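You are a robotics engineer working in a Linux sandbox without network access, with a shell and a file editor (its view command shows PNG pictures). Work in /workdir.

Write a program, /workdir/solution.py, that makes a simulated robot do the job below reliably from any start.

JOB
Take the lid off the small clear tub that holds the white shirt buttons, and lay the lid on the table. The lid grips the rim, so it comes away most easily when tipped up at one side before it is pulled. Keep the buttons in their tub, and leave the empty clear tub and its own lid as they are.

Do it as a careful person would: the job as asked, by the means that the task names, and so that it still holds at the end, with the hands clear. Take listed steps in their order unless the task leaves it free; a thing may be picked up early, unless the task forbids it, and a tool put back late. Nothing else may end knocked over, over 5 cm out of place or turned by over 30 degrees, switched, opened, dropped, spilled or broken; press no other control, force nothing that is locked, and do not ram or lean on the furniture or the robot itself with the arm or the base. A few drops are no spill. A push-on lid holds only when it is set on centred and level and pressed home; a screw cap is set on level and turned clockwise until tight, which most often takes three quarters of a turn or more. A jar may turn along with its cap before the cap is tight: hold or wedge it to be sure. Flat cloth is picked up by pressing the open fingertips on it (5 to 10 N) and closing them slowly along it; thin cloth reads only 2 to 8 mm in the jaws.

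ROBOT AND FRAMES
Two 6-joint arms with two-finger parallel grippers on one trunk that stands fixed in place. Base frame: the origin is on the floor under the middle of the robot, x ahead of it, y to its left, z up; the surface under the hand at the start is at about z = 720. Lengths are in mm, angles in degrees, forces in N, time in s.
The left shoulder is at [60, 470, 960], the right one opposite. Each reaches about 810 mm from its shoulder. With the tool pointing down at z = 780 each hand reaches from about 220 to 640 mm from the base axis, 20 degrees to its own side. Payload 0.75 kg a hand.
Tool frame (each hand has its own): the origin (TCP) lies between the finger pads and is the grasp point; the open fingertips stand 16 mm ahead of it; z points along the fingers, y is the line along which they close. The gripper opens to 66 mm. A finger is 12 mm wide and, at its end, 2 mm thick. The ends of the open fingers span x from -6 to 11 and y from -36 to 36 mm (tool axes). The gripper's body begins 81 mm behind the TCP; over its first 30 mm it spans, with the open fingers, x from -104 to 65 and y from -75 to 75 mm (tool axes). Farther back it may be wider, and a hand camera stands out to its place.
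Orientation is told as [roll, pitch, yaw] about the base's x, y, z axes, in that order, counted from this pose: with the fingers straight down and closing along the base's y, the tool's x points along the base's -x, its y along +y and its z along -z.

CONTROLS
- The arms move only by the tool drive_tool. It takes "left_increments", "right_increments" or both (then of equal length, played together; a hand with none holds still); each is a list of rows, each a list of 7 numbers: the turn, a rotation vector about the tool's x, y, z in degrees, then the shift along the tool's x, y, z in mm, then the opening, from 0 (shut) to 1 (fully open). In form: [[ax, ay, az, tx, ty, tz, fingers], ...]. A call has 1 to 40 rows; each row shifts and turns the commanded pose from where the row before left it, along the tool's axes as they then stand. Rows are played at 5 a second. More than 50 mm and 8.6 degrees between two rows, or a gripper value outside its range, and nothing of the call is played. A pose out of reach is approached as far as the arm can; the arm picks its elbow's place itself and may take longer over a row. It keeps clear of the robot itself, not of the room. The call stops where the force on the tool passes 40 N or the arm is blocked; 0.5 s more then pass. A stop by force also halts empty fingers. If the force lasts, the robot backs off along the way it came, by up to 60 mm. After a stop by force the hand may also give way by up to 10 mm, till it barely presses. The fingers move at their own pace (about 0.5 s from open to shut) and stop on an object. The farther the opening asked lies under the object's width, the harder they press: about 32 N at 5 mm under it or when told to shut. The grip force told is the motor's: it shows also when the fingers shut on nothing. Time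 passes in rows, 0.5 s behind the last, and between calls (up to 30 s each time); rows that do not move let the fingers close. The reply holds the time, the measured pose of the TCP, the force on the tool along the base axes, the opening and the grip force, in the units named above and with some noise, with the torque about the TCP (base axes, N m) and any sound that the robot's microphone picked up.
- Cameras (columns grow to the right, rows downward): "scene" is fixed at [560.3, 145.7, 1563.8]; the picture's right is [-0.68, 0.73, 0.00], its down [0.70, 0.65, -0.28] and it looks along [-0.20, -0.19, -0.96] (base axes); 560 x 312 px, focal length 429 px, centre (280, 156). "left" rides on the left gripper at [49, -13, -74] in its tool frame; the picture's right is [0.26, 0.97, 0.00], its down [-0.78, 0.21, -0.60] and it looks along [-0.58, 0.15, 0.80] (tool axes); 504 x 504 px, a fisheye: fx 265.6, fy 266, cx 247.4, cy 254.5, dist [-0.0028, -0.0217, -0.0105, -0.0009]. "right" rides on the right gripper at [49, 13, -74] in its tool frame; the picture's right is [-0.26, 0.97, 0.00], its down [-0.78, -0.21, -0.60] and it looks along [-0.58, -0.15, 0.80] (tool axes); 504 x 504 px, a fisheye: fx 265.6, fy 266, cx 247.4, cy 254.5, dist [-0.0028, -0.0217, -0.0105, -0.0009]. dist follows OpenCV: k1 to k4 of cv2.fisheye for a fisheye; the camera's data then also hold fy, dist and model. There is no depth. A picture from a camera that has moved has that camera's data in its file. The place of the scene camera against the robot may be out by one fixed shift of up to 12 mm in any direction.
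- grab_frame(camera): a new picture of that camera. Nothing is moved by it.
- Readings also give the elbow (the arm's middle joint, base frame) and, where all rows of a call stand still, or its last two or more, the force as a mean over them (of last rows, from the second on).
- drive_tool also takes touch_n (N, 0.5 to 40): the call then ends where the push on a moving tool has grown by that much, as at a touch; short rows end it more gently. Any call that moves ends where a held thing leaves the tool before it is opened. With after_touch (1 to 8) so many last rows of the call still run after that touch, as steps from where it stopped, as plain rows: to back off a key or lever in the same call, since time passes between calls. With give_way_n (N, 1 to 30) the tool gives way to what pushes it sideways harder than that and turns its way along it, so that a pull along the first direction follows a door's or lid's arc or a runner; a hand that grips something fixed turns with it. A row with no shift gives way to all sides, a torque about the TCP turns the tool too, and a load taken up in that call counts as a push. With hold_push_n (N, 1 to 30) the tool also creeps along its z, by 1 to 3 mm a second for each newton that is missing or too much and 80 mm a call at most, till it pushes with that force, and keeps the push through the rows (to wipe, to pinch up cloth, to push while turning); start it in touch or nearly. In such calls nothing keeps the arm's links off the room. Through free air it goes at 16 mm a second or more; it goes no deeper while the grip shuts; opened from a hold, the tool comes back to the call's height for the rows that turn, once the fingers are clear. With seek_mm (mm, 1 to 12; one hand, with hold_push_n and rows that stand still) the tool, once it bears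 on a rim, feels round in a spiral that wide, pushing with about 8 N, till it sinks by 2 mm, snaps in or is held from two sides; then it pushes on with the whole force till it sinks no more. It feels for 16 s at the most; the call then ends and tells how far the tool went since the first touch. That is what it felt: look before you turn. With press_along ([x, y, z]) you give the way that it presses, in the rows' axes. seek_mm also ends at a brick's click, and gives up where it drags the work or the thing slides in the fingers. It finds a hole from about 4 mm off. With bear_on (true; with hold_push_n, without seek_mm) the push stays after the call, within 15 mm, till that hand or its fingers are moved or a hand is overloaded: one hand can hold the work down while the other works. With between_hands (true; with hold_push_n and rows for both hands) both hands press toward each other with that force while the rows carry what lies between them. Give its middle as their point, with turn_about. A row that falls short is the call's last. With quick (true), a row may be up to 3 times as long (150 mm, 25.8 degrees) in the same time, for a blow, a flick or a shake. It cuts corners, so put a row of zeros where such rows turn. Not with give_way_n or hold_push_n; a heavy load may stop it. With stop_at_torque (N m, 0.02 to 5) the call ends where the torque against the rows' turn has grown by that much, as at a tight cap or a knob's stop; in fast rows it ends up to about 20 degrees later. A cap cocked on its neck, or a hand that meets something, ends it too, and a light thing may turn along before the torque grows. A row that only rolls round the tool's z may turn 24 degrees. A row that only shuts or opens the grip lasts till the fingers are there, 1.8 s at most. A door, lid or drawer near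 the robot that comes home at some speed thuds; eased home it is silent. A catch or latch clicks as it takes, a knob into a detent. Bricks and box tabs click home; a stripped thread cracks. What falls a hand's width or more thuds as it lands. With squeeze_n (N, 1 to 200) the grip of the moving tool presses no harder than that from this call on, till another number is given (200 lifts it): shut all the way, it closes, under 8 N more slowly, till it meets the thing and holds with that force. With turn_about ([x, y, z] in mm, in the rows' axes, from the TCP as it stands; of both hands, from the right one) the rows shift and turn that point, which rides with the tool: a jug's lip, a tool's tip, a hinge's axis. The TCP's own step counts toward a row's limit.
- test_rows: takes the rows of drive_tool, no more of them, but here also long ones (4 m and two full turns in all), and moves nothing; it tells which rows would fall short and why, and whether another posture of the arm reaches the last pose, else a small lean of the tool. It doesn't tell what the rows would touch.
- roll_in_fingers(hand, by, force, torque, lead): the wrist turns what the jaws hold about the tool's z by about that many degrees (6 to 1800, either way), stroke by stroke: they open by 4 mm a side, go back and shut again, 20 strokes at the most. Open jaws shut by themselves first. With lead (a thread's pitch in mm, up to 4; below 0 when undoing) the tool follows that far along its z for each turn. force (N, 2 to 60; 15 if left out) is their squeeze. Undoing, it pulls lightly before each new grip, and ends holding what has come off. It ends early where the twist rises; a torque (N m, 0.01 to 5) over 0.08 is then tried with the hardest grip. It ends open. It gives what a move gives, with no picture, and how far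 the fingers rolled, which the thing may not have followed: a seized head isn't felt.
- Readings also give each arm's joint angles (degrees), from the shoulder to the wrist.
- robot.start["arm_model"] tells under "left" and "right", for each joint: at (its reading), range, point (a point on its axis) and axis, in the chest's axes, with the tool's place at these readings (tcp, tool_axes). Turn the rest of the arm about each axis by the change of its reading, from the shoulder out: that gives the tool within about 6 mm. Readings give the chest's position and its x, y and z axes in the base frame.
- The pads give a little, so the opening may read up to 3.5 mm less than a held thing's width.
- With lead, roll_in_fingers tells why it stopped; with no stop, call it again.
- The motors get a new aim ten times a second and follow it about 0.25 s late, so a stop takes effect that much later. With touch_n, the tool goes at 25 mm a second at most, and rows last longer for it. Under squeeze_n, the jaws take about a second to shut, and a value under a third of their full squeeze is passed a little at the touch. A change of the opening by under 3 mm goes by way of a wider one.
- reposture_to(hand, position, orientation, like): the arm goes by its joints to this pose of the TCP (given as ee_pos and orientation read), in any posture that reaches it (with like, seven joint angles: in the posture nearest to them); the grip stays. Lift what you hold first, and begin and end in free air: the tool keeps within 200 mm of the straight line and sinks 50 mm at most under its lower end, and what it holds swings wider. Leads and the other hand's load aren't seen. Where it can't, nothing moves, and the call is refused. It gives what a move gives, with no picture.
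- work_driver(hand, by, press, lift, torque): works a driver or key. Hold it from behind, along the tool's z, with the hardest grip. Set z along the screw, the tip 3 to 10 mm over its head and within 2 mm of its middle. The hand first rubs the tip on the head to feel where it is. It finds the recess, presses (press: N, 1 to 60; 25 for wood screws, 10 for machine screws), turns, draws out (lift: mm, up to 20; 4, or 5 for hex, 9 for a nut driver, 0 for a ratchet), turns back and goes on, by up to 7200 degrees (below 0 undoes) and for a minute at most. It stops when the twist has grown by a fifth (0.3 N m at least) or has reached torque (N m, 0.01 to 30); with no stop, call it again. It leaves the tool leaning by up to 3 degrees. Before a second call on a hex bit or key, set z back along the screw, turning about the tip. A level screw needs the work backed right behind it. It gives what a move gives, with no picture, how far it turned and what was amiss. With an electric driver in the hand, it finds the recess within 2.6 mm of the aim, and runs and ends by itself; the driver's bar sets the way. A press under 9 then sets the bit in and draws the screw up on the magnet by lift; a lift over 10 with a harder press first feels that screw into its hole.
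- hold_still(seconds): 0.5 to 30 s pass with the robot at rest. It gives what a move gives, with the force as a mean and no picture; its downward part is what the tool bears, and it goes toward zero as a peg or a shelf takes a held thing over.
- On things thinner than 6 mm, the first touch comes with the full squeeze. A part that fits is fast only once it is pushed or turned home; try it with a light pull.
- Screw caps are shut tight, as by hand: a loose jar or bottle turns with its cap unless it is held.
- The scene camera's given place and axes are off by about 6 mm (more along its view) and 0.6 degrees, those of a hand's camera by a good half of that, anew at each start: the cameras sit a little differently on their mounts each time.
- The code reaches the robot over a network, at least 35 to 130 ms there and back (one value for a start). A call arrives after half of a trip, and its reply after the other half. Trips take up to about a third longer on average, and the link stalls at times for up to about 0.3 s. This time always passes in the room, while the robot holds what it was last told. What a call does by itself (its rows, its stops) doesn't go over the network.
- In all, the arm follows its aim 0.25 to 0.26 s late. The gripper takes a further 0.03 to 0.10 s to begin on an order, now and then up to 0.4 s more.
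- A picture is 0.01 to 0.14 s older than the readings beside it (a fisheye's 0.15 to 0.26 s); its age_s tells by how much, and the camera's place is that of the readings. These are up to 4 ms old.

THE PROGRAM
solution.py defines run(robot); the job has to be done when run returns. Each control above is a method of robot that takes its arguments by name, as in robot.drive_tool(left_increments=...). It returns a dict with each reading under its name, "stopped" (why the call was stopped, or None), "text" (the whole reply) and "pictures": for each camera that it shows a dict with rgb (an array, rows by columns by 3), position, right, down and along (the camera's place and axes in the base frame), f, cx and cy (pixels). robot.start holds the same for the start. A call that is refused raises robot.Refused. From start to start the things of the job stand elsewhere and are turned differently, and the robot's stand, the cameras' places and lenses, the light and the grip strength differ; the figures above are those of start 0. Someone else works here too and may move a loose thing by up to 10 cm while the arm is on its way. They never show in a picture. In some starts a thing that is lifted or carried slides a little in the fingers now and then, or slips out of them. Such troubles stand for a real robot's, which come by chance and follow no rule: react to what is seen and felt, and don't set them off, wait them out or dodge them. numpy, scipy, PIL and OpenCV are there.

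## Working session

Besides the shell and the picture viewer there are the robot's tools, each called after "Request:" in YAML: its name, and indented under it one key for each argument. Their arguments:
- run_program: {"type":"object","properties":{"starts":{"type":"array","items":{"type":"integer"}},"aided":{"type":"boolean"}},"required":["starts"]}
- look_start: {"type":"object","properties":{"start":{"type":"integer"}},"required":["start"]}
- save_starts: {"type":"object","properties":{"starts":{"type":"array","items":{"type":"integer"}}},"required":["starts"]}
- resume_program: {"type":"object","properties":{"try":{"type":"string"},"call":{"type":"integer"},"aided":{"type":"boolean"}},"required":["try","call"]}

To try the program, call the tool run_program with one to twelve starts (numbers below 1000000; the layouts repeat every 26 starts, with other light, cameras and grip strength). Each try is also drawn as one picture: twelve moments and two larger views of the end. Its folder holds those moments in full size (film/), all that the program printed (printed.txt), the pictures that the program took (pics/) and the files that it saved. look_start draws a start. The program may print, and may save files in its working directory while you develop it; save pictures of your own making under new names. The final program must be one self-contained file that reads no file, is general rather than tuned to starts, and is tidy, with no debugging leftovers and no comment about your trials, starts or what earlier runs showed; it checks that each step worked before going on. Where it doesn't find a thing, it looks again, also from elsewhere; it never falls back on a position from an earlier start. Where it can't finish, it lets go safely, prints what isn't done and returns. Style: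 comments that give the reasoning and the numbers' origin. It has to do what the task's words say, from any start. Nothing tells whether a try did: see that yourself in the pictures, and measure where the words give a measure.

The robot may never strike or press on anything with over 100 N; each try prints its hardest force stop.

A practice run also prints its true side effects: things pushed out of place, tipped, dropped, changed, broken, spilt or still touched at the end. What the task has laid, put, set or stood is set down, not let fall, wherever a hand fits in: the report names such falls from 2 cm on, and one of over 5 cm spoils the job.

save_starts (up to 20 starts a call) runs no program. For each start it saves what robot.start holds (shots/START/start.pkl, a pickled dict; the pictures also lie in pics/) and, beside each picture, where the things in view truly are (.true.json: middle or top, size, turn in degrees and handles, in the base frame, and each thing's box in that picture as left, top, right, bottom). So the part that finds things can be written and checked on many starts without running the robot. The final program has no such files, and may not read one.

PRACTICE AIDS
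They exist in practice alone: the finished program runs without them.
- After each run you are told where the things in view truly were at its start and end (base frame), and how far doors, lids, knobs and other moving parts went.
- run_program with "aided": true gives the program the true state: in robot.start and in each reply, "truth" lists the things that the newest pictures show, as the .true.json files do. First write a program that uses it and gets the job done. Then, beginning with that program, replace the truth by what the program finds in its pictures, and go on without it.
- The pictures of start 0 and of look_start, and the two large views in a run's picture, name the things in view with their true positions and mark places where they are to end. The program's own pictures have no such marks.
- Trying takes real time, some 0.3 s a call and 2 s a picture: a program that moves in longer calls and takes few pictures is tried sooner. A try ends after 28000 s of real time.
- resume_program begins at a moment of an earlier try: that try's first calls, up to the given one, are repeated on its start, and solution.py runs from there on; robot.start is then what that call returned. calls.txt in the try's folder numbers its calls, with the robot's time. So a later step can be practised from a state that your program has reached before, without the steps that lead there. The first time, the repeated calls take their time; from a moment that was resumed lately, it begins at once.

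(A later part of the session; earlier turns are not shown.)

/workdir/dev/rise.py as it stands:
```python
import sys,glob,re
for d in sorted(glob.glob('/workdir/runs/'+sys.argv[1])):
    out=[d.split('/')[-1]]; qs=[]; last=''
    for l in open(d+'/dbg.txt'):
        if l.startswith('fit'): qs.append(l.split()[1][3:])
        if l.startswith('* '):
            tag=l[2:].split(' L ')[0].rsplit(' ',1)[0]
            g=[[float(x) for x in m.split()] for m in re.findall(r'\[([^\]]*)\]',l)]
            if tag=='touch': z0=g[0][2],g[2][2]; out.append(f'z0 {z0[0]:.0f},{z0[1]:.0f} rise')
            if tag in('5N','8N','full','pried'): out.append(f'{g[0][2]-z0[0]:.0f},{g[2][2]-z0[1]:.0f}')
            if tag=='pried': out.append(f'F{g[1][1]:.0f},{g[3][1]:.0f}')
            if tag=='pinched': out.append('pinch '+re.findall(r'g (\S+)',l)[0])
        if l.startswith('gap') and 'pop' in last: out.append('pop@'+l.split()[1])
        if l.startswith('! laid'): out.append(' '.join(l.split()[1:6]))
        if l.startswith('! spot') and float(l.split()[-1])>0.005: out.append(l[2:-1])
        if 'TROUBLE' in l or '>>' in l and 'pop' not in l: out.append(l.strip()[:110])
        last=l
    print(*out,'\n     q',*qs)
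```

Request:
run_program:
  starts: [121,122,123,124,125,126,127,128,129,130]

```text
start 121: the program ran to its end; ended at 148 s after 82 calls; force stops 0; side effects: none; picture: runs/027_start121/film.png
truly, at the start (base frame, mm): shirt button tub middle [560.0, 79.0, 782.0], turned 0.0 degrees; white table top [570.0, 165.0, 720.0], turned -90.0 degrees; 15 mm domed button middle [486.0, 411.0, 727.0], turned -26.0 degrees; 12.5 mm flower button middle [506.0, 403.0, 730.0], turned 52.0 degrees; 15 mm flower button middle [496.0, 410.0, 726.0], turned 81.0 degrees; 15 mm domed button middle [499.0, 412.0, 729.0], turned 84.0 degrees; 12.5 mm button middle [508.0, 415.0, 730.0], turned -54.0 degrees; 12.5 mm button middle [512.0, 404.0, 726.0], turned 176.0 degrees; 15 mm button middle [498.0, 424.0, 730.0], turned 48.0 degrees; 10 mm button middle [526.0, 405.0, 731.0], turned -140.0 degrees; scale middle [412.0, -260.0, 729.0], turned -87.0 degrees; 12.5 mm button middle [524.0, 407.0, 726.0], turned 144.0 degrees; 12.5 mm button middle [535.0, 403.0, 729.0], turned 42.0 degrees; 12.5 mm domed button middle [540.0, 405.0, 734.0], turned -161.0 degrees; 12.5 mm button middle [520.0, 416.0, 728.0], turned -97.0 degrees; 15 mm flower button middle [515.0, 426.0, 730.0], turned 102.0 degrees
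truly, at the end (base frame, mm): shirt button tub middle [562.0, 75.0, 782.0], turned 1.0 degrees; white table top [570.0, 165.0, 720.0], turned -90.0 degrees; 15 mm domed button middle [486.0, 411.0, 727.0], turned -26.0 degrees; 12.5 mm flower button middle [506.0, 403.0, 730.0], turned 52.0 degrees; 15 mm domed button middle [499.0, 412.0, 729.0], turned 84.0 degrees; 12.5 mm button middle [512.0, 404.0, 726.0], turned 176.0 degrees; 12.5 mm button middle [508.0, 415.0, 730.0], turned -54.0 degrees; 15 mm button middle [498.0, 424.0, 730.0], turned 48.0 degrees; 10 mm button middle [486.0, 430.0, 728.0], turned -159.0 degrees; 10 mm button middle [526.0, 405.0, 731.0], turned -140.0 degrees; 12.5 mm button middle [494.0, 427.0, 726.0], turned -141.0 degrees; scale middle [412.0, -260.0, 729.0], turned -87.0 degrees; 12.5 mm button middle [524.0, 407.0, 726.0], turned 144.0 degrees; 12.5 mm button middle [535.0, 403.0, 729.0], turned 42.0 degrees; 12.5 mm button middle [520.0, 416.0, 728.0], turned -97.0 degrees; 12.5 mm domed button middle [540.0, 405.0, 734.0], turned -161.0 degrees
truly, parts that move: scale tare button slides from 0 (shut) to 2 (open) mm: -0 at the start, -0 to -0 on the way, -0 at the end

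start 122: the program ran to its end; ended at 153 s after 82 calls; force stops 0; side effects: none; picture: runs/027_start122/film.png
truly, at the start (base frame, mm): shirt button tub middle [560.0, 29.0, 782.0], turned 0.0 degrees; white table top [570.0, 115.0, 720.0], turned -90.0 degrees; 12.5 mm flower button middle [505.0, 353.0, 730.0], turned 52.0 degrees; 10 mm button middle [526.0, 355.0, 731.0], turned -140.0 degrees; 12.5 mm domed button middle [540.0, 355.0, 734.0], turned -161.0 degrees; 15 mm domed button middle [499.0, 363.0, 729.0], turned 84.0 degrees; 15 mm domed button middle [485.0, 361.0, 727.0], turned -26.0 degrees; 12.5 mm button middle [508.0, 365.0, 730.0], turned -53.0 degrees; 12.5 mm button middle [535.0, 353.0, 729.0], turned 42.0 degrees; 12.5 mm button middle [512.0, 355.0, 726.0], turned 176.0 degrees; 15 mm button middle [498.0, 374.0, 730.0], turned 48.0 degrees; 15 mm domed button middle [547.0, 358.0, 732.0], turned 43.0 degrees; mixed button tub middle [543.0, 383.0, 745.0], turned -93.0 degrees; 12.5 mm button middle [520.0, 366.0, 728.0], turned -97.0 degrees; 15 mm flower button middle [515.0, 376.0, 730.0], turned 102.0 degrees; 15 mm flower button middle [561.0, 352.0, 732.0], turned -62.0 degrees
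truly, at the end (base frame, mm): shirt button tub middle [562.0, 24.0, 782.0], turned -1.0 degrees; white table top [570.0, 115.0, 720.0], turned -90.0 degrees; 12.5 mm flower button middle [505.0, 353.0, 730.0], turned 52.0 degrees; 10 mm button middle [526.0, 355.0, 731.0], turned -140.0 degrees; 12.5 mm domed button middle [540.0, 355.0, 734.0], turned -161.0 degrees; 15 mm domed button middle [499.0, 363.0, 729.0], turned 84.0 degrees; 15 mm domed button middle [485.0, 361.0, 727.0], turned -26.0 degrees; 12.5 mm button middle [508.0, 365.0, 730.0], turned -53.0 degrees; 12.5 mm button middle [512.0, 355.0, 726.0], turned 176.0 degrees; 15 mm flower button middle [495.0, 360.0, 726.0], turned 81.0 degrees; 12.5 mm button middle [535.0, 353.0, 729.0], turned 42.0 degrees; 15 mm button middle [498.0, 374.0, 730.0], turned 48.0 degrees; 15 mm domed button middle [547.0, 358.0, 732.0], turned 43.0 degrees; 12.5 mm button middle [520.0, 366.0, 728.0], turned -97.0 degrees; 15 mm flower button middle [515.0, 376.0, 730.0], turned 102.0 degrees; mixed button tub middle [543.0, 383.0, 745.0], turned -93.0 degrees

start 123: the program ran to its end; ended at 147 s after 82 calls; force stops 0; side effects: none; picture: runs/027_start123/film.png
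truly, at the start (base frame, mm): shirt button tub middle [560.0, 29.0, 782.0], turned 0.0 degrees; white table top [570.0, 115.0, 720.0], turned -90.0 degrees; 15 mm domed button middle [485.0, 361.0, 727.0], turned -26.0 degrees; 12.5 mm flower button middle [505.0, 353.0, 730.0], turned 52.0 degrees; shirt button tub lid middle [560.0, 29.0, 801.0], turned 0.0 degrees; 15 mm flower button middle [495.0, 360.0, 726.0], turned 81.0 degrees; 15 mm domed button middle [499.0, 363.0, 729.0], turned 84.0 degrees; 10 mm button middle [486.0, 380.0, 728.0], turned -159.0 degrees; 15 mm button middle [498.0, 374.0, 730.0], turned 48.0 degrees; 12.5 mm button middle [508.0, 365.0, 730.0], turned -53.0 degrees; 12.5 mm button middle [512.0, 355.0, 726.0], turned 176.0 degrees; 10 mm button middle [526.0, 355.0, 731.0], turned -140.0 degrees; 12.5 mm flower button middle [486.0, 392.0, 728.0], turned -63.0 degrees; 12.5 mm button middle [524.0, 357.0, 726.0], turned 144.0 degrees; 12.5 mm button middle [520.0, 366.0, 728.0], turned -97.0 degrees; 15 mm flower button middle [515.0, 376.0, 730.0], turned 102.0 degrees
truly, at the end (base frame, mm): shirt button tub middle [563.0, 22.0, 782.0], turned 0.0 degrees; white table top [570.0, 115.0, 720.0], turned -90.0 degrees; shirt button tub lid middle [424.0, 54.0, 723.0], turned 2.0 degrees; 15 mm domed button middle [485.0, 361.0, 727.0], turned -26.0 degrees; 12.5 mm flower button middle [505.0, 353.0, 730.0], turned 52.0 degrees; 15 mm flower button middle [495.0, 360.0, 726.0], turned 81.0 degrees; 15 mm domed button middle [499.0, 363.0, 729.0], turned 84.0 degrees; 10 mm button middle [486.0, 380.0, 728.0], turned -159.0 degrees; 15 mm button middle [498.0, 374.0, 730.0], turned 48.0 degrees; 12.5 mm button middle [512.0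, 355.0, 726.0], turned 176.0 degrees; 12.5 mm button middle [508.0, 365.0, 730.0], turned -53.0 degrees; 10 mm button middle [526.0, 355.0, 731.0], turned -140.0 degrees; 12.5 mm flower button middle [486.0, 392.0, 728.0], turned -63.0 degrees; 12.5 mm button middle [524.0, 357.0, 726.0], turned 144.0 degrees; 11 mm shirt button middle [551.0, 40.0, 766.0], turned -5.0 degrees; 12.5 mm button middle [520.0, 366.0, 728.0], turned -97.0 degrees
truly, parts that move: scale tare button slides from 0 (shut) to 2 (open) mm: -0 at the start, -0 to -0 on the way, -0 at the end

start 124: the program ran to its end; ended at 153 s after 83 calls; force stops 0; side effects: none; picture: runs/027_start124/film.png
truly, at the start (base frame, mm): shirt button tub middle [560.0, 29.0, 782.0], turned 0.0 degrees; white table top [570.0, 115.0, 720.0], turned -90.0 degrees; shirt button tub lid middle [560.0, 29.0, 801.0], turned 0.0 degrees; 11 mm shirt button middle [557.0, 14.0, 766.0], turned 74.0 degrees; scale middle [489.0, -310.0, 729.0], turned -87.0 degrees; scale tare button middle [406.0, -370.0, 739.0], slid to -0.0 (shut 0.0, open 2.0); sorting tub lid middle [590.0, 30.0, 758.0], turned -90.0 degrees; 15 mm domed button middle [486.0, 361.0, 727.0], turned -26.0 degrees; 12.5 mm flower button middle [506.0, 353.0, 730.0], turned 52.0 degrees; 15 mm domed button middle [499.0, 362.0, 729.0], turned 84.0 degrees; 15 mm flower button middle [496.0, 360.0, 726.0], turned 81.0 degrees; 12.5 mm button middle [508.0, 365.0, 730.0], turned -54.0 degrees; 15 mm button middle [498.0, 374.0, 730.0], turned 48.0 degrees; 10 mm button middle [486.0, 380.0, 728.0], turned -159.0 degrees; sorting tub middle [590.0, 30.0, 740.0], turned -90.0 degrees; 12.5 mm domed button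 middle [540.0, 355.0, 734.0], turned -161.0 degrees
truly, at the end (base frame, mm): shirt button tub middle [560.0, 22.0, 782.0], turned -1.0 degrees; white table top [570.0, 115.0, 720.0], turned -90.0 degrees; shirt button tub lid middle [422.0, 44.0, 723.0], turned -1.0 degrees; 11 mm shirt button middle [544.0, 9.0, 766.0], turned -5.0 degrees; 11 mm shirt button middle [557.0, 9.0, 766.0], turned 73.0 degrees; 11 mm shirt button middle [547.0, 30.0, 766.0], turned -9.0 degrees; 11 mm shirt button middle [561.0, 23.0, 766.0], turned 56.0 degrees; 11 mm shirt button middle [572.0, 6.0, 766.0], turned 40.0 degrees; 11 mm shirt button middle [548.0, 47.0, 766.0], turned -7.0 degrees; 11 mm shirt button middle [574.0, 25.0, 766.0], turned 39.0 degrees; scale middle [489.0, -310.0, 729.0], turned -87.0 degrees; 11 mm shirt button middle [564.0, 44.0, 766.0], turned 49.0 degrees; scale tare button middle [406.0, -370.0, 739.0], slid to -0.0 (shut 0.0, open 2.0); 15 mm domed button middle [486.0, 361.0, 727.0], turned -26.0 degrees; 12.5 mm flower button middle [506.0, 353.0, 730.0], turned 52.0 degrees; 11 mm shirt button middle [579.0, 40.0, 766.0], turned 80.0 degrees
truly, parts that move: scale tare button slides from 0 (shut) to 2 (open) mm: -0 at the start, -0 to -0 on the way, -0 at the end

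start 125: the program ran to its end; ended at 149 s after 82 calls; force stops 0; side effects: none; picture: runs/027_start125/film.png
truly, at the start (base frame, mm): shirt button tub middle [560.0, 79.0, 782.0], turned 0.0 degrees; white table top [570.0, 165.0, 720.0], turned -90.0 degrees; scale tare button middle [487.0, -201.0, 739.0], slid to -0.0 (shut 0.0, open 2.0); shirt button tub lid middle [560.0, 79.0, 801.0], turned 0.0 degrees; 15 mm domed button middle [486.0, 411.0, 727.0], turned -26.0 degrees; 15 mm domed button middle [499.0, 412.0, 729.0], turned 84.0 degrees; 12.5 mm button middle [508.0, 415.0, 730.0], turned -54.0 degrees; 15 mm button middle [498.0, 424.0, 730.0], turned 48.0 degrees; 10 mm button middle [486.0, 430.0, 728.0], turned -159.0 degrees; 11 mm shirt button middle [547.0, 82.0, 766.0], turned -8.0 degrees; 12.5 mm domed button middle [540.0, 405.0, 734.0], turned -161.0 degrees; thread spool middle [420.0, -291.0, 741.0], turned -90.0 degrees; 15 mm flower button middle [515.0, 426.0, 730.0], turned 102.0 degrees; 12.5 mm flower button middle [486.0, 442.0, 728.0], turned -63.0 degrees; 15 mm flower button middle [531.0, 423.0, 731.0], turned -61.0 degrees; 15 mm domed button middle [547.0, 408.0, 732.0], turned 43.0 degrees
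truly, at the end (base frame, mm): shirt button tub middle [565.0, 71.0, 782.0], turned 0.0 degrees; white table top [570.0, 165.0, 720.0], turned -90.0 degrees; scale tare button middle [487.0, -201.0, 739.0], slid to -0.0 (shut 0.0, open 2.0); shirt button tub lid middle [427.0, 85.0, 723.0], turned 2.0 degrees; 15 mm domed button middle [486.0, 411.0, 727.0], turned -26.0 degrees; 15 mm domed button middle [499.0, 412.0, 729.0], turned 84.0 degrees; 12.5 mm button middle [508.0, 415.0, 730.0], turned -54.0 degrees; 15 mm button middle [498.0, 424.0, 730.0], turned 48.0 degrees; 11 mm shirt button middle [550.0, 55.0, 766.0], turned -4.0 degrees; 12.5 mm domed button middle [540.0, 405.0, 734.0], turned -161.0 degrees; 15 mm flower button middle [515.0, 426.0, 730.0], turned 102.0 degrees; 12.5 mm flower button middle [486.0, 442.0, 728.0], turned -63.0 degrees; 15 mm flower button middle [531.0, 423.0, 731.0], turned -61.0 degrees; 11 mm shirt button middle [563.0, 55.0, 766.0], turned 75.0 degrees; 15 mm domed button middle [547.0, 408.0, 732.0], turned 43.0 degrees; thread spool middle [420.0, -291.0, 741.0], turned -90.0 degrees
truly, parts that move: scale tare button slides from 0 (shut) to 2 (open) mm: -0 at the start, -0 to -0 on the way, -0 at the end

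start 126: the program ran to its end; ended at 161 s after 83 calls; force stops 0; side effects: none; picture: runs/027_start126/film.png
truly, at the start (base frame, mm): shirt button tub middle [560.0, 29.0, 782.0], turned 0.0 degrees; white table top [570.0, 115.0, 720.0], turned -90.0 degrees; 15 mm domed button middle [486.0, 361.0, 727.0], turned -26.0 degrees; 12.5 mm flower button middle [506.0, 353.0, 730.0], turned 52.0 degrees; 15 mm domed button middle [499.0, 362.0, 729.0], turned 84.0 degrees; 12.5 mm button middle [508.0, 365.0, 730.0], turned -54.0 degrees; 10 mm button middle [526.0, 355.0, 731.0], turned -140.0 degrees; 15 mm button middle [498.0, 374.0, 730.0], turned 48.0 degrees; 10 mm button middle [486.0, 380.0, 728.0], turned -159.0 degrees; 12.5 mm button middle [520.0, 366.0, 728.0], turned -97.0 degrees; 15 mm flower button middle [515.0, 376.0, 730.0], turned 102.0 degrees; shirt button tub lid middle [560.0, 29.0, 801.0], turned 0.0 degrees; 12.5 mm flower button middle [486.0, 392.0, 728.0], turned -63.0 degrees; 15 mm flower button middle [519.0, 387.0, 733.0], turned -81.0 degrees; 15 mm flower button middle [561.0, 352.0, 732.0], turned -62.0 degrees; 12.5 mm domed button middle [504.0, 396.0, 730.0], turned 135.0 degrees
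truly, at the end (base frame, mm): shirt button tub middle [559.0, 22.0, 782.0], turned -1.0 degrees; white table top [570.0, 115.0, 720.0], turned -90.0 degrees; 15 mm domed button middle [486.0, 361.0, 727.0], turned -26.0 degrees; 12.5 mm flower button middle [506.0, 353.0, 730.0], turned 52.0 degrees; 15 mm domed button middle [499.0, 362.0, 729.0], turned 84.0 degrees; 12.5 mm button middle [508.0, 365.0, 730.0], turned -54.0 degrees; 15 mm button middle [498.0, 374.0, 730.0], turned 48.0 degrees; shirt button tub lid middle [422.0, 56.0, 723.0], turned -1.0 degrees; 10 mm button middle [486.0, 380.0, 728.0], turned -159.0 degrees; 15 mm flower button middle [515.0, 376.0, 730.0], turned 102.0 degrees; 12.5 mm flower button middle [486.0, 392.0, 728.0], turned -63.0 degrees; 12.5 mm flower button middle [495.0, 390.0, 726.0], turned 36.0 degrees; 11 mm shirt button middle [547.0, 48.0, 766.0], turned -6.0 degrees; 12.5 mm domed button middle [504.0, 396.0, 730.0], turned 135.0 degrees; mixed button tub middle [543.0, 383.0, 745.0], turned -93.0 degrees; 12.5 mm domed button middle [493.0, 402.0, 727.0], turned 167.0 degrees

start 127: the program ran to its end; ended at 152 s after 80 calls; force stops 0; side effects: none; picture: runs/027_start127/film.png
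truly, at the start (base frame, mm): shirt button tub middle [560.0, 79.0, 782.0], turned 0.0 degrees; white table top [570.0, 165.0, 720.0], turned -90.0 degrees; shirt button tub lid middle [560.0, 79.0, 801.0], turned 0.0 degrees; 15 mm domed button middle [486.0, 411.0, 727.0], turned -26.0 degrees; 15 mm domed button middle [499.0, 412.0, 729.0], turned 84.0 degrees; 12.5 mm button middle [508.0, 415.0, 730.0], turned -54.0 degrees; 15 mm button middle [498.0, 424.0, 730.0], turned 48.0 degrees; 10 mm button middle [486.0, 430.0, 728.0], turned -159.0 degrees; 12.5 mm button middle [520.0, 416.0, 728.0], turned -97.0 degrees; 11 mm shirt button middle [547.0, 82.0, 766.0], turned -8.0 degrees; 15 mm flower button middle [515.0, 426.0, 730.0], turned 102.0 degrees; mixed button tub middle [543.0, 433.0, 745.0], turned -93.0 degrees; 15 mm flower button middle [519.0, 437.0, 733.0], turned -81.0 degrees; 12.5 mm flower button middle [486.0, 442.0, 728.0], turned -63.0 degrees; 12.5 mm flower button middle [495.0, 440.0, 726.0], turned 36.0 degrees; 12.5 mm domed button middle [504.0, 446.0, 730.0], turned 135.0 degrees
truly, at the end (base frame, mm): shirt button tub middle [561.0, 70.0, 782.0], turned -1.0 degrees; white table top [570.0, 165.0, 720.0], turned -90.0 degrees; 15 mm domed button middle [486.0, 411.0, 727.0], turned -26.0 degrees; 15 mm button middle [498.0, 424.0, 730.0], turned 48.0 degrees; 10 mm button middle [486.0, 430.0, 728.0], turned -159.0 degrees; 11 mm shirt button middle [549.0, 88.0, 766.0], turned -7.0 degrees; 12.5 mm button middle [494.0, 427.0, 726.0], turned -141.0 degrees; 11 mm shirt button middle [563.0, 87.0, 766.0], turned 49.0 degrees; 12.5 mm flower button middle [486.0, 442.0, 728.0], turned -63.0 degrees; mixed button tub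 middle [543.0, 433.0, 745.0], turned -93.0 degrees; shirt button tub lid middle [422.0, 88.0, 723.0], turned -1.0 degrees; 12.5 mm flower button middle [495.0, 440.0, 726.0], turned 36.0 degrees; 11 mm shirt button middle [548.0, 73.0, 766.0], turned -9.0 degrees; 12.5 mm domed button middle [504.0, 446.0, 730.0], turned 135.0 degrees; 11 mm shirt button middle [578.0, 83.0, 766.0], turned 81.0 degrees; 12.5 mm domed button middle [493.0, 452.0, 727.0], turned 167.0 degrees
truly, parts that move: scale tare button slides from 0 (shut) to 2 (open) mm: -0 at the start, -0 to -0 on the way, -0 at the end; third left notions cabinet drawer slides from 0 (shut) to 125 (open) mm: 0 at the start, 0 to 0 on the way, 0 at the end

start 128: the program ran to its end; ended at 145 s after 81 calls; force stops 0; side effects: none; picture: runs/027_start128/film.png
truly, at the start (base frame, mm): shirt button tub middle [560.0, 79.0, 782.0], turned 0.0 degrees; white table top [570.0, 165.0, 720.0], turned -90.0 degrees; scale middle [392.0, -260.0, 729.0], turned -87.0 degrees; shirt button tub lid middle [560.0, 79.0, 801.0], turned 0.0 degrees; 11 mm shirt button middle [557.0, 64.0, 766.0], turned 74.0 degrees; 11 mm shirt button middle [562.0, 97.0, 766.0], turned 50.0 degrees; 11 mm shirt button middle [573.0, 79.0, 766.0], turned 41.0 degrees; scale tare button middle [309.0, -319.0, 739.0], slid to -0.0 (shut 0.0, open 2.0); 15 mm domed button middle [486.0, 411.0, 727.0], turned -26.0 degrees; 12.5 mm flower button middle [506.0, 403.0, 730.0], turned 52.0 degrees; 15 mm flower button middle [496.0, 410.0, 726.0], turned 81.0 degrees; sorting tub lid middle [590.0, 80.0, 758.0], turned -90.0 degrees; 15 mm domed button middle [499.0, 412.0, 729.0], turned 84.0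 degrees; 12.5 mm button middle [512.0, 404.0, 726.0], turned 176.0 degrees; 12.5 mm button middle [508.0, 415.0, 730.0], turned -54.0 degrees; 15 mm button middle [498.0, 424.0, 730.0], turned 48.0 degrees
truly, at the end (base frame, mm): shirt button tub middle [560.0, 73.0, 782.0], turned -2.0 degrees; white table top [570.0, 165.0, 720.0], turned -90.0 degrees; shirt button tub lid middle [419.0, 99.0, 723.0], turned -3.0 degrees; scale middle [392.0, -260.0, 729.0], turned -87.0 degrees; 11 mm shirt button middle [547.0, 99.0, 765.0], turned -7.0 degrees; 11 mm shirt button middle [544.0, 61.0, 765.0], turned -5.0 degrees; 11 mm shirt button middle [547.0, 82.0, 765.0], turned -10.0 degrees; 11 mm shirt button middle [561.0, 98.0, 765.0], turned 48.0 degrees; 11 mm shirt button middle [557.0, 60.0, 765.0], turned 73.0 degrees; 11 mm shirt button middle [560.0, 75.0, 765.0], turned 56.0 degrees; 11 mm shirt button middle [572.0, 57.0, 765.0], turned 40.0 degrees; 11 mm shirt button middle [576.0, 94.0, 765.0], turned 80.0 degrees; 11 mm shirt button middle [573.0, 76.0, 765.0], turned 39.0 degrees; scale tare button middle [309.0, -319.0, 739.0], slid to -0.0 (shut 0.0, open 2.0); 15 mm domed button middle [486.0, 411.0, 727.0], turned -26.0 degrees; 12.5 mm flower button middle [506.0, 403.0, 730.0], turned 52.0 degrees
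truly, parts that move: scale tare button slides from 0 (shut) to 2 (open) mm: -0 at the start, -0 to -0 on the way, -0 at the end

start 129: the program ran to its end; ended at 152 s after 81 calls; force stops 0; side effects: none; picture: runs/027_start129/film.png
truly, at the start (base frame, mm): shirt button tub middle [560.0, 79.0, 782.0], turned 0.0 degrees; white table top [570.0, 165.0, 720.0], turned -90.0 degrees; shirt button tub lid middle [560.0, 79.0, 801.0], turned 0.0 degrees; 11 mm shirt button middle [562.0, 97.0, 766.0], turned 50.0 degrees; 11 mm shirt button middle [576.0, 94.0, 766.0], turned 82.0 degrees; 11 mm shirt button middle [573.0, 79.0, 766.0], turned 41.0 degrees; sorting tub lid middle [590.0, 80.0, 758.0], turned -90.0 degrees; 12.5 mm flower button middle [505.0, 403.0, 730.0], turned 52.0 degrees; 15 mm domed button middle [485.0, 411.0, 727.0], turned -26.0 degrees; 15 mm flower button middle [495.0, 410.0, 726.0], turned 81.0 degrees; 15 mm domed button middle [499.0, 413.0, 729.0], turned 84.0 degrees; 12.5 mm button middle [508.0, 415.0, 730.0], turned -53.0 degrees; 15 mm button middle [498.0, 424.0, 730.0], turned 48.0 degrees; 10 mm button middle [486.0, 430.0, 728.0], turned -159.0 degrees; 12.5 mm domed button middle [540.0, 405.0, 734.0], turned -161.0 degrees; sorting tub middle [590.0, 80.0, 740.0], turned -90.0 degrees
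truly, at the end (base frame, mm): shirt button tub middle [559.0, 71.0, 782.0], turned 0.0 degrees; white table top [570.0, 165.0, 720.0], turned -90.0 degrees; shirt button tub lid middle [409.0, 84.0, 723.0], turned 8.0 degrees; 11 mm shirt button middle [544.0, 55.0, 766.0], turned -4.0 degrees; 11 mm shirt button middle [548.0, 89.0, 766.0], turned -6.0 degrees; 11 mm shirt button middle [557.0, 56.0, 766.0], turned 75.0 degrees; 11 mm shirt button middle [547.0, 74.0, 766.0], turned -8.0 degrees; 11 mm shirt button middle [561.0, 88.0, 766.0], turned 50.0 degrees; 11 mm shirt button middle [560.0, 69.0, 766.0], turned 58.0 degrees; 11 mm shirt button middle [572.0, 53.0, 766.0], turned 41.0 degrees; 11 mm shirt button middle [576.0, 85.0, 766.0], turned 82.0 degrees; 11 mm shirt button middle [573.0, 70.0, 766.0], turned 41.0 degrees; sorting tub lid middle [590.0, 80.0, 758.0], turned -90.0 degrees; 12.5 mm flower button middle [505.0, 403.0, 730.0], turned 52.0 degrees; 15 mm domed button middle [485.0, 411.0, 727.0], turned -26.0 degrees; 15 mm domed button middle [499.0, 413.0, 729.0], turned 84.0 degrees
truly, parts that move: scale tare button slides from 0 (shut) to 2 (open) mm: -0 at the start, -0 to -0 on the way, -0 at the end

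start 130: the program ran to its end; ended at 150 s after 81 calls; force stops 0; side effects: shirt button tipped; shirt button tipped; shirt button tipped; shirt button tipped; picture: runs/027_start130/film.png
truly, at the start (base frame, mm): shirt button tub middle [560.0, 79.0, 782.0], turned 0.0 degrees; white table top [570.0, 165.0, 720.0], turned -90.0 degrees; shirt button tub lid middle [560.0, 79.0, 801.0], turned 0.0 degrees; scale middle [383.0, -260.0, 729.0], turned -87.0 degrees; sorting tub lid middle [590.0, 80.0, 758.0], turned -90.0 degrees; scale tare button middle [300.0, -319.0, 739.0], slid to -0.0 (shut 0.0, open 2.0); sorting tub middle [590.0, 80.0, 740.0], turned -90.0 degrees; 15 mm domed button middle [486.0, 411.0, 727.0], turned -26.0 degrees; 15 mm domed button middle [499.0, 412.0, 729.0], turned 84.0 degrees; 12.5 mm button middle [508.0, 415.0, 730.0], turned -54.0 degrees; 15 mm button middle [498.0, 424.0, 730.0], turned 48.0 degrees; 12.5 mm domed button middle [540.0, 405.0, 734.0], turned -161.0 degrees; 12.5 mm button middle [520.0, 416.0, 728.0], turned -97.0 degrees; 15 mm flower button middle [515.0, 426.0, 730.0], turned 102.0 degrees; 15 mm domed button middle [547.0, 408.0, 732.0], turned 43.0 degrees; 15 mm flower button middle [531.0, 423.0, 731.0], turned -61.0 degrees
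truly, at the end (base frame, mm): shirt button tub middle [425.0, 32.0, 740.0], turned -2.0 degrees; white table top [570.0, 165.0, 720.0], turned -90.0 degrees; shirt button tub lid middle [423.0, 30.0, 762.0], turned 0.0 degrees; 11 mm shirt button middle [403.0, -9.0, 727.0], turned 27.0 degrees; 11 mm shirt button middle [411.0, -2.0, 728.0], turned 85.0 degrees; 11 mm shirt button middle [426.0, -8.0, 724.0], turned 30.0 degrees; 11 mm shirt button middle [421.0, 1.0, 724.0], turned -43.0 degrees; 11 mm shirt button middle [439.0, -13.0, 727.0], turned -3.0 degrees; 11 mm shirt button middle [436.0, -5.0, 724.0], turned 75.0 degrees; 11 mm shirt button middle [446.0, -9.0, 727.0], turned 52.0 degrees; 11 mm shirt button middle [445.0, 1.0, 724.0], turned 51.0 degrees; sorting tub lid middle [589.0, 79.0, 758.0], turned -89.0 degrees; scale middle [383.0, -260.0, 729.0], turned -87.0 degrees; sorting tub middle [589.0, 79.0, 740.0], turned -89.0 degrees; scale tare button middle [300.0, -319.0, 739.0], slid to -0.0 (shut 0.0, open 2.0); 15 mm domed button middle [486.0, 411.0, 727.0], turned -26.0 degrees
truly, parts that move: scale tare button slides from 0 (shut) to 2 (open) mm: -0 at the start, -0 to -0 on the way, -0 at the end
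```

```bash
cd /workdir && python3 dev/rise.py '027*'
```

```text
027_start121 z0 16,18 rise 9,6 12,12 13,15 pop@16 13,11 F13,-14 pinch 2.0 laid 0.48 (0.8 -46.8 2.2; 
     q 41 18 46 34 40 42 39 33 34 35 46 44 30
027_start122 z0 16,18 rise 6,5 10,13 12,16 pop@16 11,13 F17,-12 pinch 2.8 laid 0.4 (5.9 -38.0 3.8; 
     q 36 20 42 37 37 31 34 34 32 31 41 45 33
027_start123 z0 14,18 rise 8,4 12,9 13,12 pop@20 12,7 F11,-16 pinch 1.9 laid 0.48 (-0.1 -39.2 0.3; 
     q 36 22 44 34 39 40 31 28 33 37 49 46 33
027_start124 z0 16,18 rise 4,8 10,16 10,21 pop@20 9,15 F10,-13 pinch 2.0 laid 0.43 (4.3 -40.6 1.6; 
     q 39 26 43 31 34 38 34 31 33 34 47 42 30
027_start125 z0 20,17 rise 6,4 13,8 14,10 pop@16 14,5 F10,-18 pinch 1.9 laid 0.38 (9.9 -45.9 6.7; 
     q 41 21 49 31 34 39 33 31 35 34 47 39 32
027_start126 z0 17,17 rise 4,6 8,17 8,21 pop@24 8,18 F13,-10 pinch 2.3 laid 0.49 (-3.2 -45.3 -0.3; 
     q 43 26 48 33 38 41 37 39 34 31 44 44 35
027_start127 z0 19,17 rise 6,3 16,7 18,10 pop@12 18,4 F10,-10 pinch 2.2 laid 0.37 (1.0 -49.2 0.5; 
     q 44 23 47 37 39 41 38 39 36 37 45 40 36
027_start128 z0 17,17 rise 3,7 8,15 8,19 pop@24 9,13 F15,-14 pinch 2.0 laid 0.45 (4.2 -44.6 5.2; 
     q 22 41 48 38 38 36 38 37 38 38 45 40 36
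027_start129 z0 17,18 rise 5,10 12,13 15,16 pop@16 16,10 F14,-13 pinch 2.0 laid 0.46 (-12.8 -54.0 1.0; 
     q 38 26 48 35 40 42 38 41 29 35 32 39 36
027_start130 z0 15,18 rise 6,8 11,18 12,22 pop@16 12,17 F11,-12 pinch 6.1 laid 0.11 (13.5 -79.3 4.3; 
     q 38 23 49 34 39 40 37 40 36 39 46 45 24
```

```bash
cd /workdir; ls; cat mk.sh; wc -l src/*; cat src/d_job.py
```

```text
__pycache__
dev
mk.sh
pics
runs
shots
solution.py
src
src_v1
start0
#!/bin/bash
cd /workdir/src; cat a_geometry.py b_vision.py c_arm.py dbg.py d_job.py $1 > ../solution.py; python3 -m py_compile ../solution.py
  154 src/a_geometry.py
  240 src/b_vision.py
  190 src/c_arm.py
  231 src/d_job.py
   55 src/dbg.py
  870 total


LEFT_POSTURE = [25, 55, 0, 61, 40, 55, -86]
RIGHT_POSTURE = [48, 54, 0, 84, 6, -30, -94]
PROP_GAP, PRY_GAP, STOP_GAP, HOOK_GAP = 34, 8, 12, 30
HOOK_DIP, LAY_DIP = 12, 30
SQUEEZES = (11, 12, 13)
SCENE_MATCH, HAND_MATCH = 0.28, 0.2
ATTEMPTS = 6


def wall_inset(z):
    return 10.3 - z * np.tan(np.radians(10))


def hook(y, z, gap=HOOK_GAP, dip=HOOK_DIP):
    return tool_pose([0, y, z], -90, dip, -90, TIP + [0, gap / 2, 0])


class Job:
    def __init__(self, robot):
        self.robot = robot
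        self.state = dict(robot.start, lid_loose=False)
        DBG["state"] = self.state  # dbg
        self.left, self.right = (Arm(robot, hand, self.state) for hand in ("left", "right"))
        self.quarter, self.length = 0, 2 * LID[1]
        self.pries = 0
        self.place = None

    def edge(self, arm):
        side = 1 if arm is self.left else -1
        return arm.stack.tub @ turn([0, 0, 90 * self.quarter]) @ shift(0, side * self.length / 2, 0)

    def inward(self, arm):
        return unit((arm.stack.tub - self.edge(arm))[:3, 3] * [1, 1, 0])

    def see(self, arm, whole, tub, guesses=None, least=HAND_MATCH):
        lid = loose(2, 1.5) if self.state["lid_loose"] else FIXED
        for wider in (1, 2):
            view = arm.look()
            fits = [fit_stack(view, guess, wider * whole, tub, wider * lid) for guess in guesses or [arm.stack]]
            best = int(np.argmax([match for match, _ in fits]))
            if fits[best][0] > least:
                arm.stack = fits[best][1]
                return best
        raise Trouble(f"the {arm.hand} camera does not show the tubs where they were")

    def scene(self):
        return View(self.robot.grab_frame(camera="scene")["pictures"]["scene"])

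    def overviews(self):
        yield self.scene()
        for arm, y in ((self.left, 350), (self.right, -350)):
            arm.jump(frame(TOOL_DOWN, [330, y, TABLE_Z + 260]), arm.rest)
        yield self.scene()
        for arm, y in ((self.left, 250), (self.left, 50), (self.right, -200)):
            arm.jump(frame(TOOL_DOWN, [400, y, TABLE_Z + 260]), arm.rest)
            yield arm.look()

    def locate(self):
        for view in self.overviews():
            found = [stack for match, stack in find_stacks(view) if match > SCENE_MATCH]
            if found:
                return found
        raise Trouble("the button tub is not to be seen")

    def find(self):
        left, right = self.left, self.right
        found = self.locate()
        left.jump(shift(found[0].tub[:3, 3]) @ tool_pose([0, 120, 100], -90, 55), LEFT_POSTURE)
        self.place = found[self.see(left, loose(14, 3), sliding(5, 3), found, least=SCENE_MATCH)].tub
        self.quarter = int(np.round((-10 - yaw_of(self.place)) / 90))
        self.length = 2 * LID[1 - self.quarter % 2]
        left.glide(self.edge(left) @ tool_pose([0, 35, 30], -90, 30))
        self.see(left, loose(6, 2), sliding(2, 1.5))
        right.stack = left.stack.moved(self.place @ inv(left.stack.tub))
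        right.jump(self.edge(right) @ tool_pose([-100, -57, 125], 45, 20, -90), RIGHT_POSTURE)
        self.see(right, loose(14, 3), sliding(1, 1))
        right.glide(self.edge(right) @ tool_pose([-45, -35, 55], 50, 20, -60))
        self.see(right, loose(6, 2), sliding(1, 1))

    def prop(self, clear):
        return self.edge(self.left) @ tool_pose([0, clear - wall_inset(16), 16], -90, 30, 0, [-1.35, 0, 16])

    def lever(self, clear, z):
        tip = [-3 - 0.3 * clear, wall_inset(z) - clear, z]
        return self.edge(self.right) @ tool_pose(tip, 54, 13, -50, [-1.35, PRY_GAP / 2 + 1, 16])

    def approach(self):
        left, right = self.left, self.right
        left.glide(self.prop(14), mm=8)
        self.see(left, loose(4, 1.5), sliding(0.7, 0.7))
        left.grip(PROP_GAP)
        right.glide(self.lever(30, 22), mm=10)
        self.see(right, loose(4, 1.5), sliding(0.7, 0.7))
        right.grip(PRY_GAP)
        right.settle(self.lever(10, 17), mm=5)
        self.see(right, loose(2, 0.7), sliding(0.7, 0.7))
        for arm, pose in ((left, self.prop(2.5)), (right, self.lever(2.5, 17))):
            arm.glide(shift(0, 0, 9) @ arm.pose, mm=1.2)
            arm.settle(shift(-6 * self.inward(arm)) @ pose, mm=3, tries=1)
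            arm.settle(pose, mm=3)
            arm.rest_there()
        dbg_rep(self, "touch", left)  # dbg

    def pry(self):
        left, right = self.left, self.right
        squeeze = SQUEEZES[min(self.pries, len(SQUEEZES) - 1)]
        inward = {arm: self.inward(arm) for arm in (left, right)}
        starts = {arm: arm.pose[2, 3] for arm in inward}
        aside = 2 * unit((left.stack.lower - left.stack.tub)[:2, 3])
        for height, force in ((4, 5), (11, 8)):
            goals = {arm: shift(*aside, max(1, starts[arm] + height - arm.pose[2, 3])) @ arm.pose for arm in inward}
            drive({arm: arm.plan(arm.line(goals[arm], 1.2), force * way) for arm, way in inward.items()})
            dbg_rep(self, f"{force}N")  # dbg
        drive({arm: arm.stand(squeeze * way) for arm, way in inward.items()})
        dbg_rep(self, "full", left)  # dbg
        self.pries += 1
        self.state["lid_loose"] = False
        for gap in range(PRY_GAP + 4, 37, 4):
            right.grip(gap)
            print("gap", gap, right.read("opening"))  # dbg
            if self.state["lid_loose"]:
                right.grip(max(gap, 24))
                break
        dbg_rep(self, "pried", left)  # dbg
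        drive({arm: arm.stand(0 * way) for arm, way in inward.items()})
        right.glide(shift(-20 * inward[right]) @ right.pose, mm=1, learn=False)
        left.glide(shift(-30 * inward[left]) @ left.pose, mm=4, learn=False)
        dbg_rep(self, "off")  # dbg
        if not self.state["lid_loose"]:
            raise Trouble("the lid did not come loose")

    def watch(self):
        self.right.glide(self.edge(self.right) @ tool_pose([-50, -35, 65], 50, 22, -90))
        self.right.grip(FULL_OPENING)
        self.see(self.right, loose(6, 2), sliding(5, 3))

    def backstop(self, clear):
        return self.edge(self.right) @ tool_pose([3, -clear, 36], 54, 13, -50)

    def block(self):
        right = self.right
        self.watch()
        right.glide(self.backstop(25), mm=10)
        self.see(right, loose(4, 1.5), sliding(1.5, 1))
        right.grip(STOP_GAP)
        right.settle(self.backstop(14), mm=3)
        right.rest_there()
        dbg_rep(self, "blocked")  # dbg

    def holding(self):
        return 0.8 < self.left.read("opening") < 10 and self.left.gap == 0

    def take(self):
        left, right = self.left, self.right
        left.stack = right.stack.moved(left.stack.lower @ inv(right.stack.lower))
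        left.glide(self.edge(left) @ hook(40, 55, dip=25))
        left.grip(HOOK_GAP)
        self.see(left, loose(12, 3), sliding(2.5, 2))
        left.settle(self.edge(left) @ hook(18, 27), mm=6)
        self.see(left, loose(4, 1.5), sliding(1.5, 1))
        edge = self.edge(left)
        left.settle(edge @ hook(0, 28), mm=3)
        left.glide(edge @ hook(-6, 28), mm=2, learn=False)
        dbg_rep(self, "under")  # dbg
        if not self.state["lid_loose"]:
            raise Trouble("the lid has snapped back on")
        left.glide(edge @ hook(-6, 48), mm=2, learn=False)
        dbg_rep(self, "hooked", left)  # dbg
        left.glide(edge @ hook(-42, 69, dip=8), mm=3)
        dbg_rep(self, "tipped")  # dbg
        gaps = (26, 22, 18, 14, 11)
        left.follow([edge @ hook(-42, 69, gap, 8) for gap in gaps], gaps=gaps)
        dbg_rep(self, "narrow", left)  # dbg
        right.glide(shift(0, 0, 10) @ self.backstop(30), mm=5)
        left.grip(0, rows=2, squeeze_n=12)
        dbg_rep(self, "pinched", left)  # dbg
        if not self.holding():
            raise Trouble("the jaws shut beside the lid")
        left.glide(edge @ hook(-42, 95, 6, 8), mm=6)
        dbg_rep(self, "lifted")  # dbg

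    def lay(self, offset):
        left = self.left
        spot = shift(offset) @ self.edge(left)
        left.glide(spot @ hook(-44, 140, 6))
        left.glide(spot @ hook(-44, 85, 6, LAY_DIP), mm=10)
        left.glide(spot @ hook(-44, 58, 6, LAY_DIP), mm=4)
        dbg_rep(self, "far edge down", left)  # dbg
        if not self.holding():
            raise Trouble("the lid slipped out of the jaws")
        heights = np.linspace(58, 9, 18)
        gaps = np.linspace(8, 50, len(heights))
        reach = self.length - 24
        left.follow([spot @ hook(np.sqrt(reach ** 2 - z ** 2) - self.length, z, gap, LAY_DIP) for z, gap in zip(heights, gaps)], gaps=gaps, learn=False)
        dbg_rep(self, "lowered", left)  # dbg
        left.glide(spot @ hook(25, 9, 50, 58), mm=3, degrees=3, learn=False)
        dbg_rep(self, "out", left)  # dbg
        left.glide(spot @ hook(35, 70, 50, 58))
        left.grip(FULL_OPENING, squeeze_n=200)
        dbg_rep(self, "laid")  # dbg
        match, lid = fit_lid(left.look(), shift(offset + [0, 8, -LID_LOW]) @ left.stack.tub)
        print("! laid", round(match, 2), pstr(inv(spot) @ lid @ shift(0, 0, LID_LOW)), truth())  # dbg
        right = self.right
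        right.stack = right.stack.moved(shift(-5 * self.inward(right)), "tub")._replace(lid=None)
        self.watch()

    def retreat(self):
        for arm in (self.left, self.right):
            arm.go_home()


def run(robot):
    job = Job(robot)
    for _ in range(3):
        try:
            job.find()
            if not job.state["lid_loose"]:
                job.approach()
                job.pry()
            job.block()
            offset = free_spot(job.scene(), job.place)
            job.take()
            job.lay(offset)
            job.retreat()
            job.scene()  # dbg
            return
        except Trouble as trouble:
            print("TROUBLE", trouble)
            job.retreat()
```

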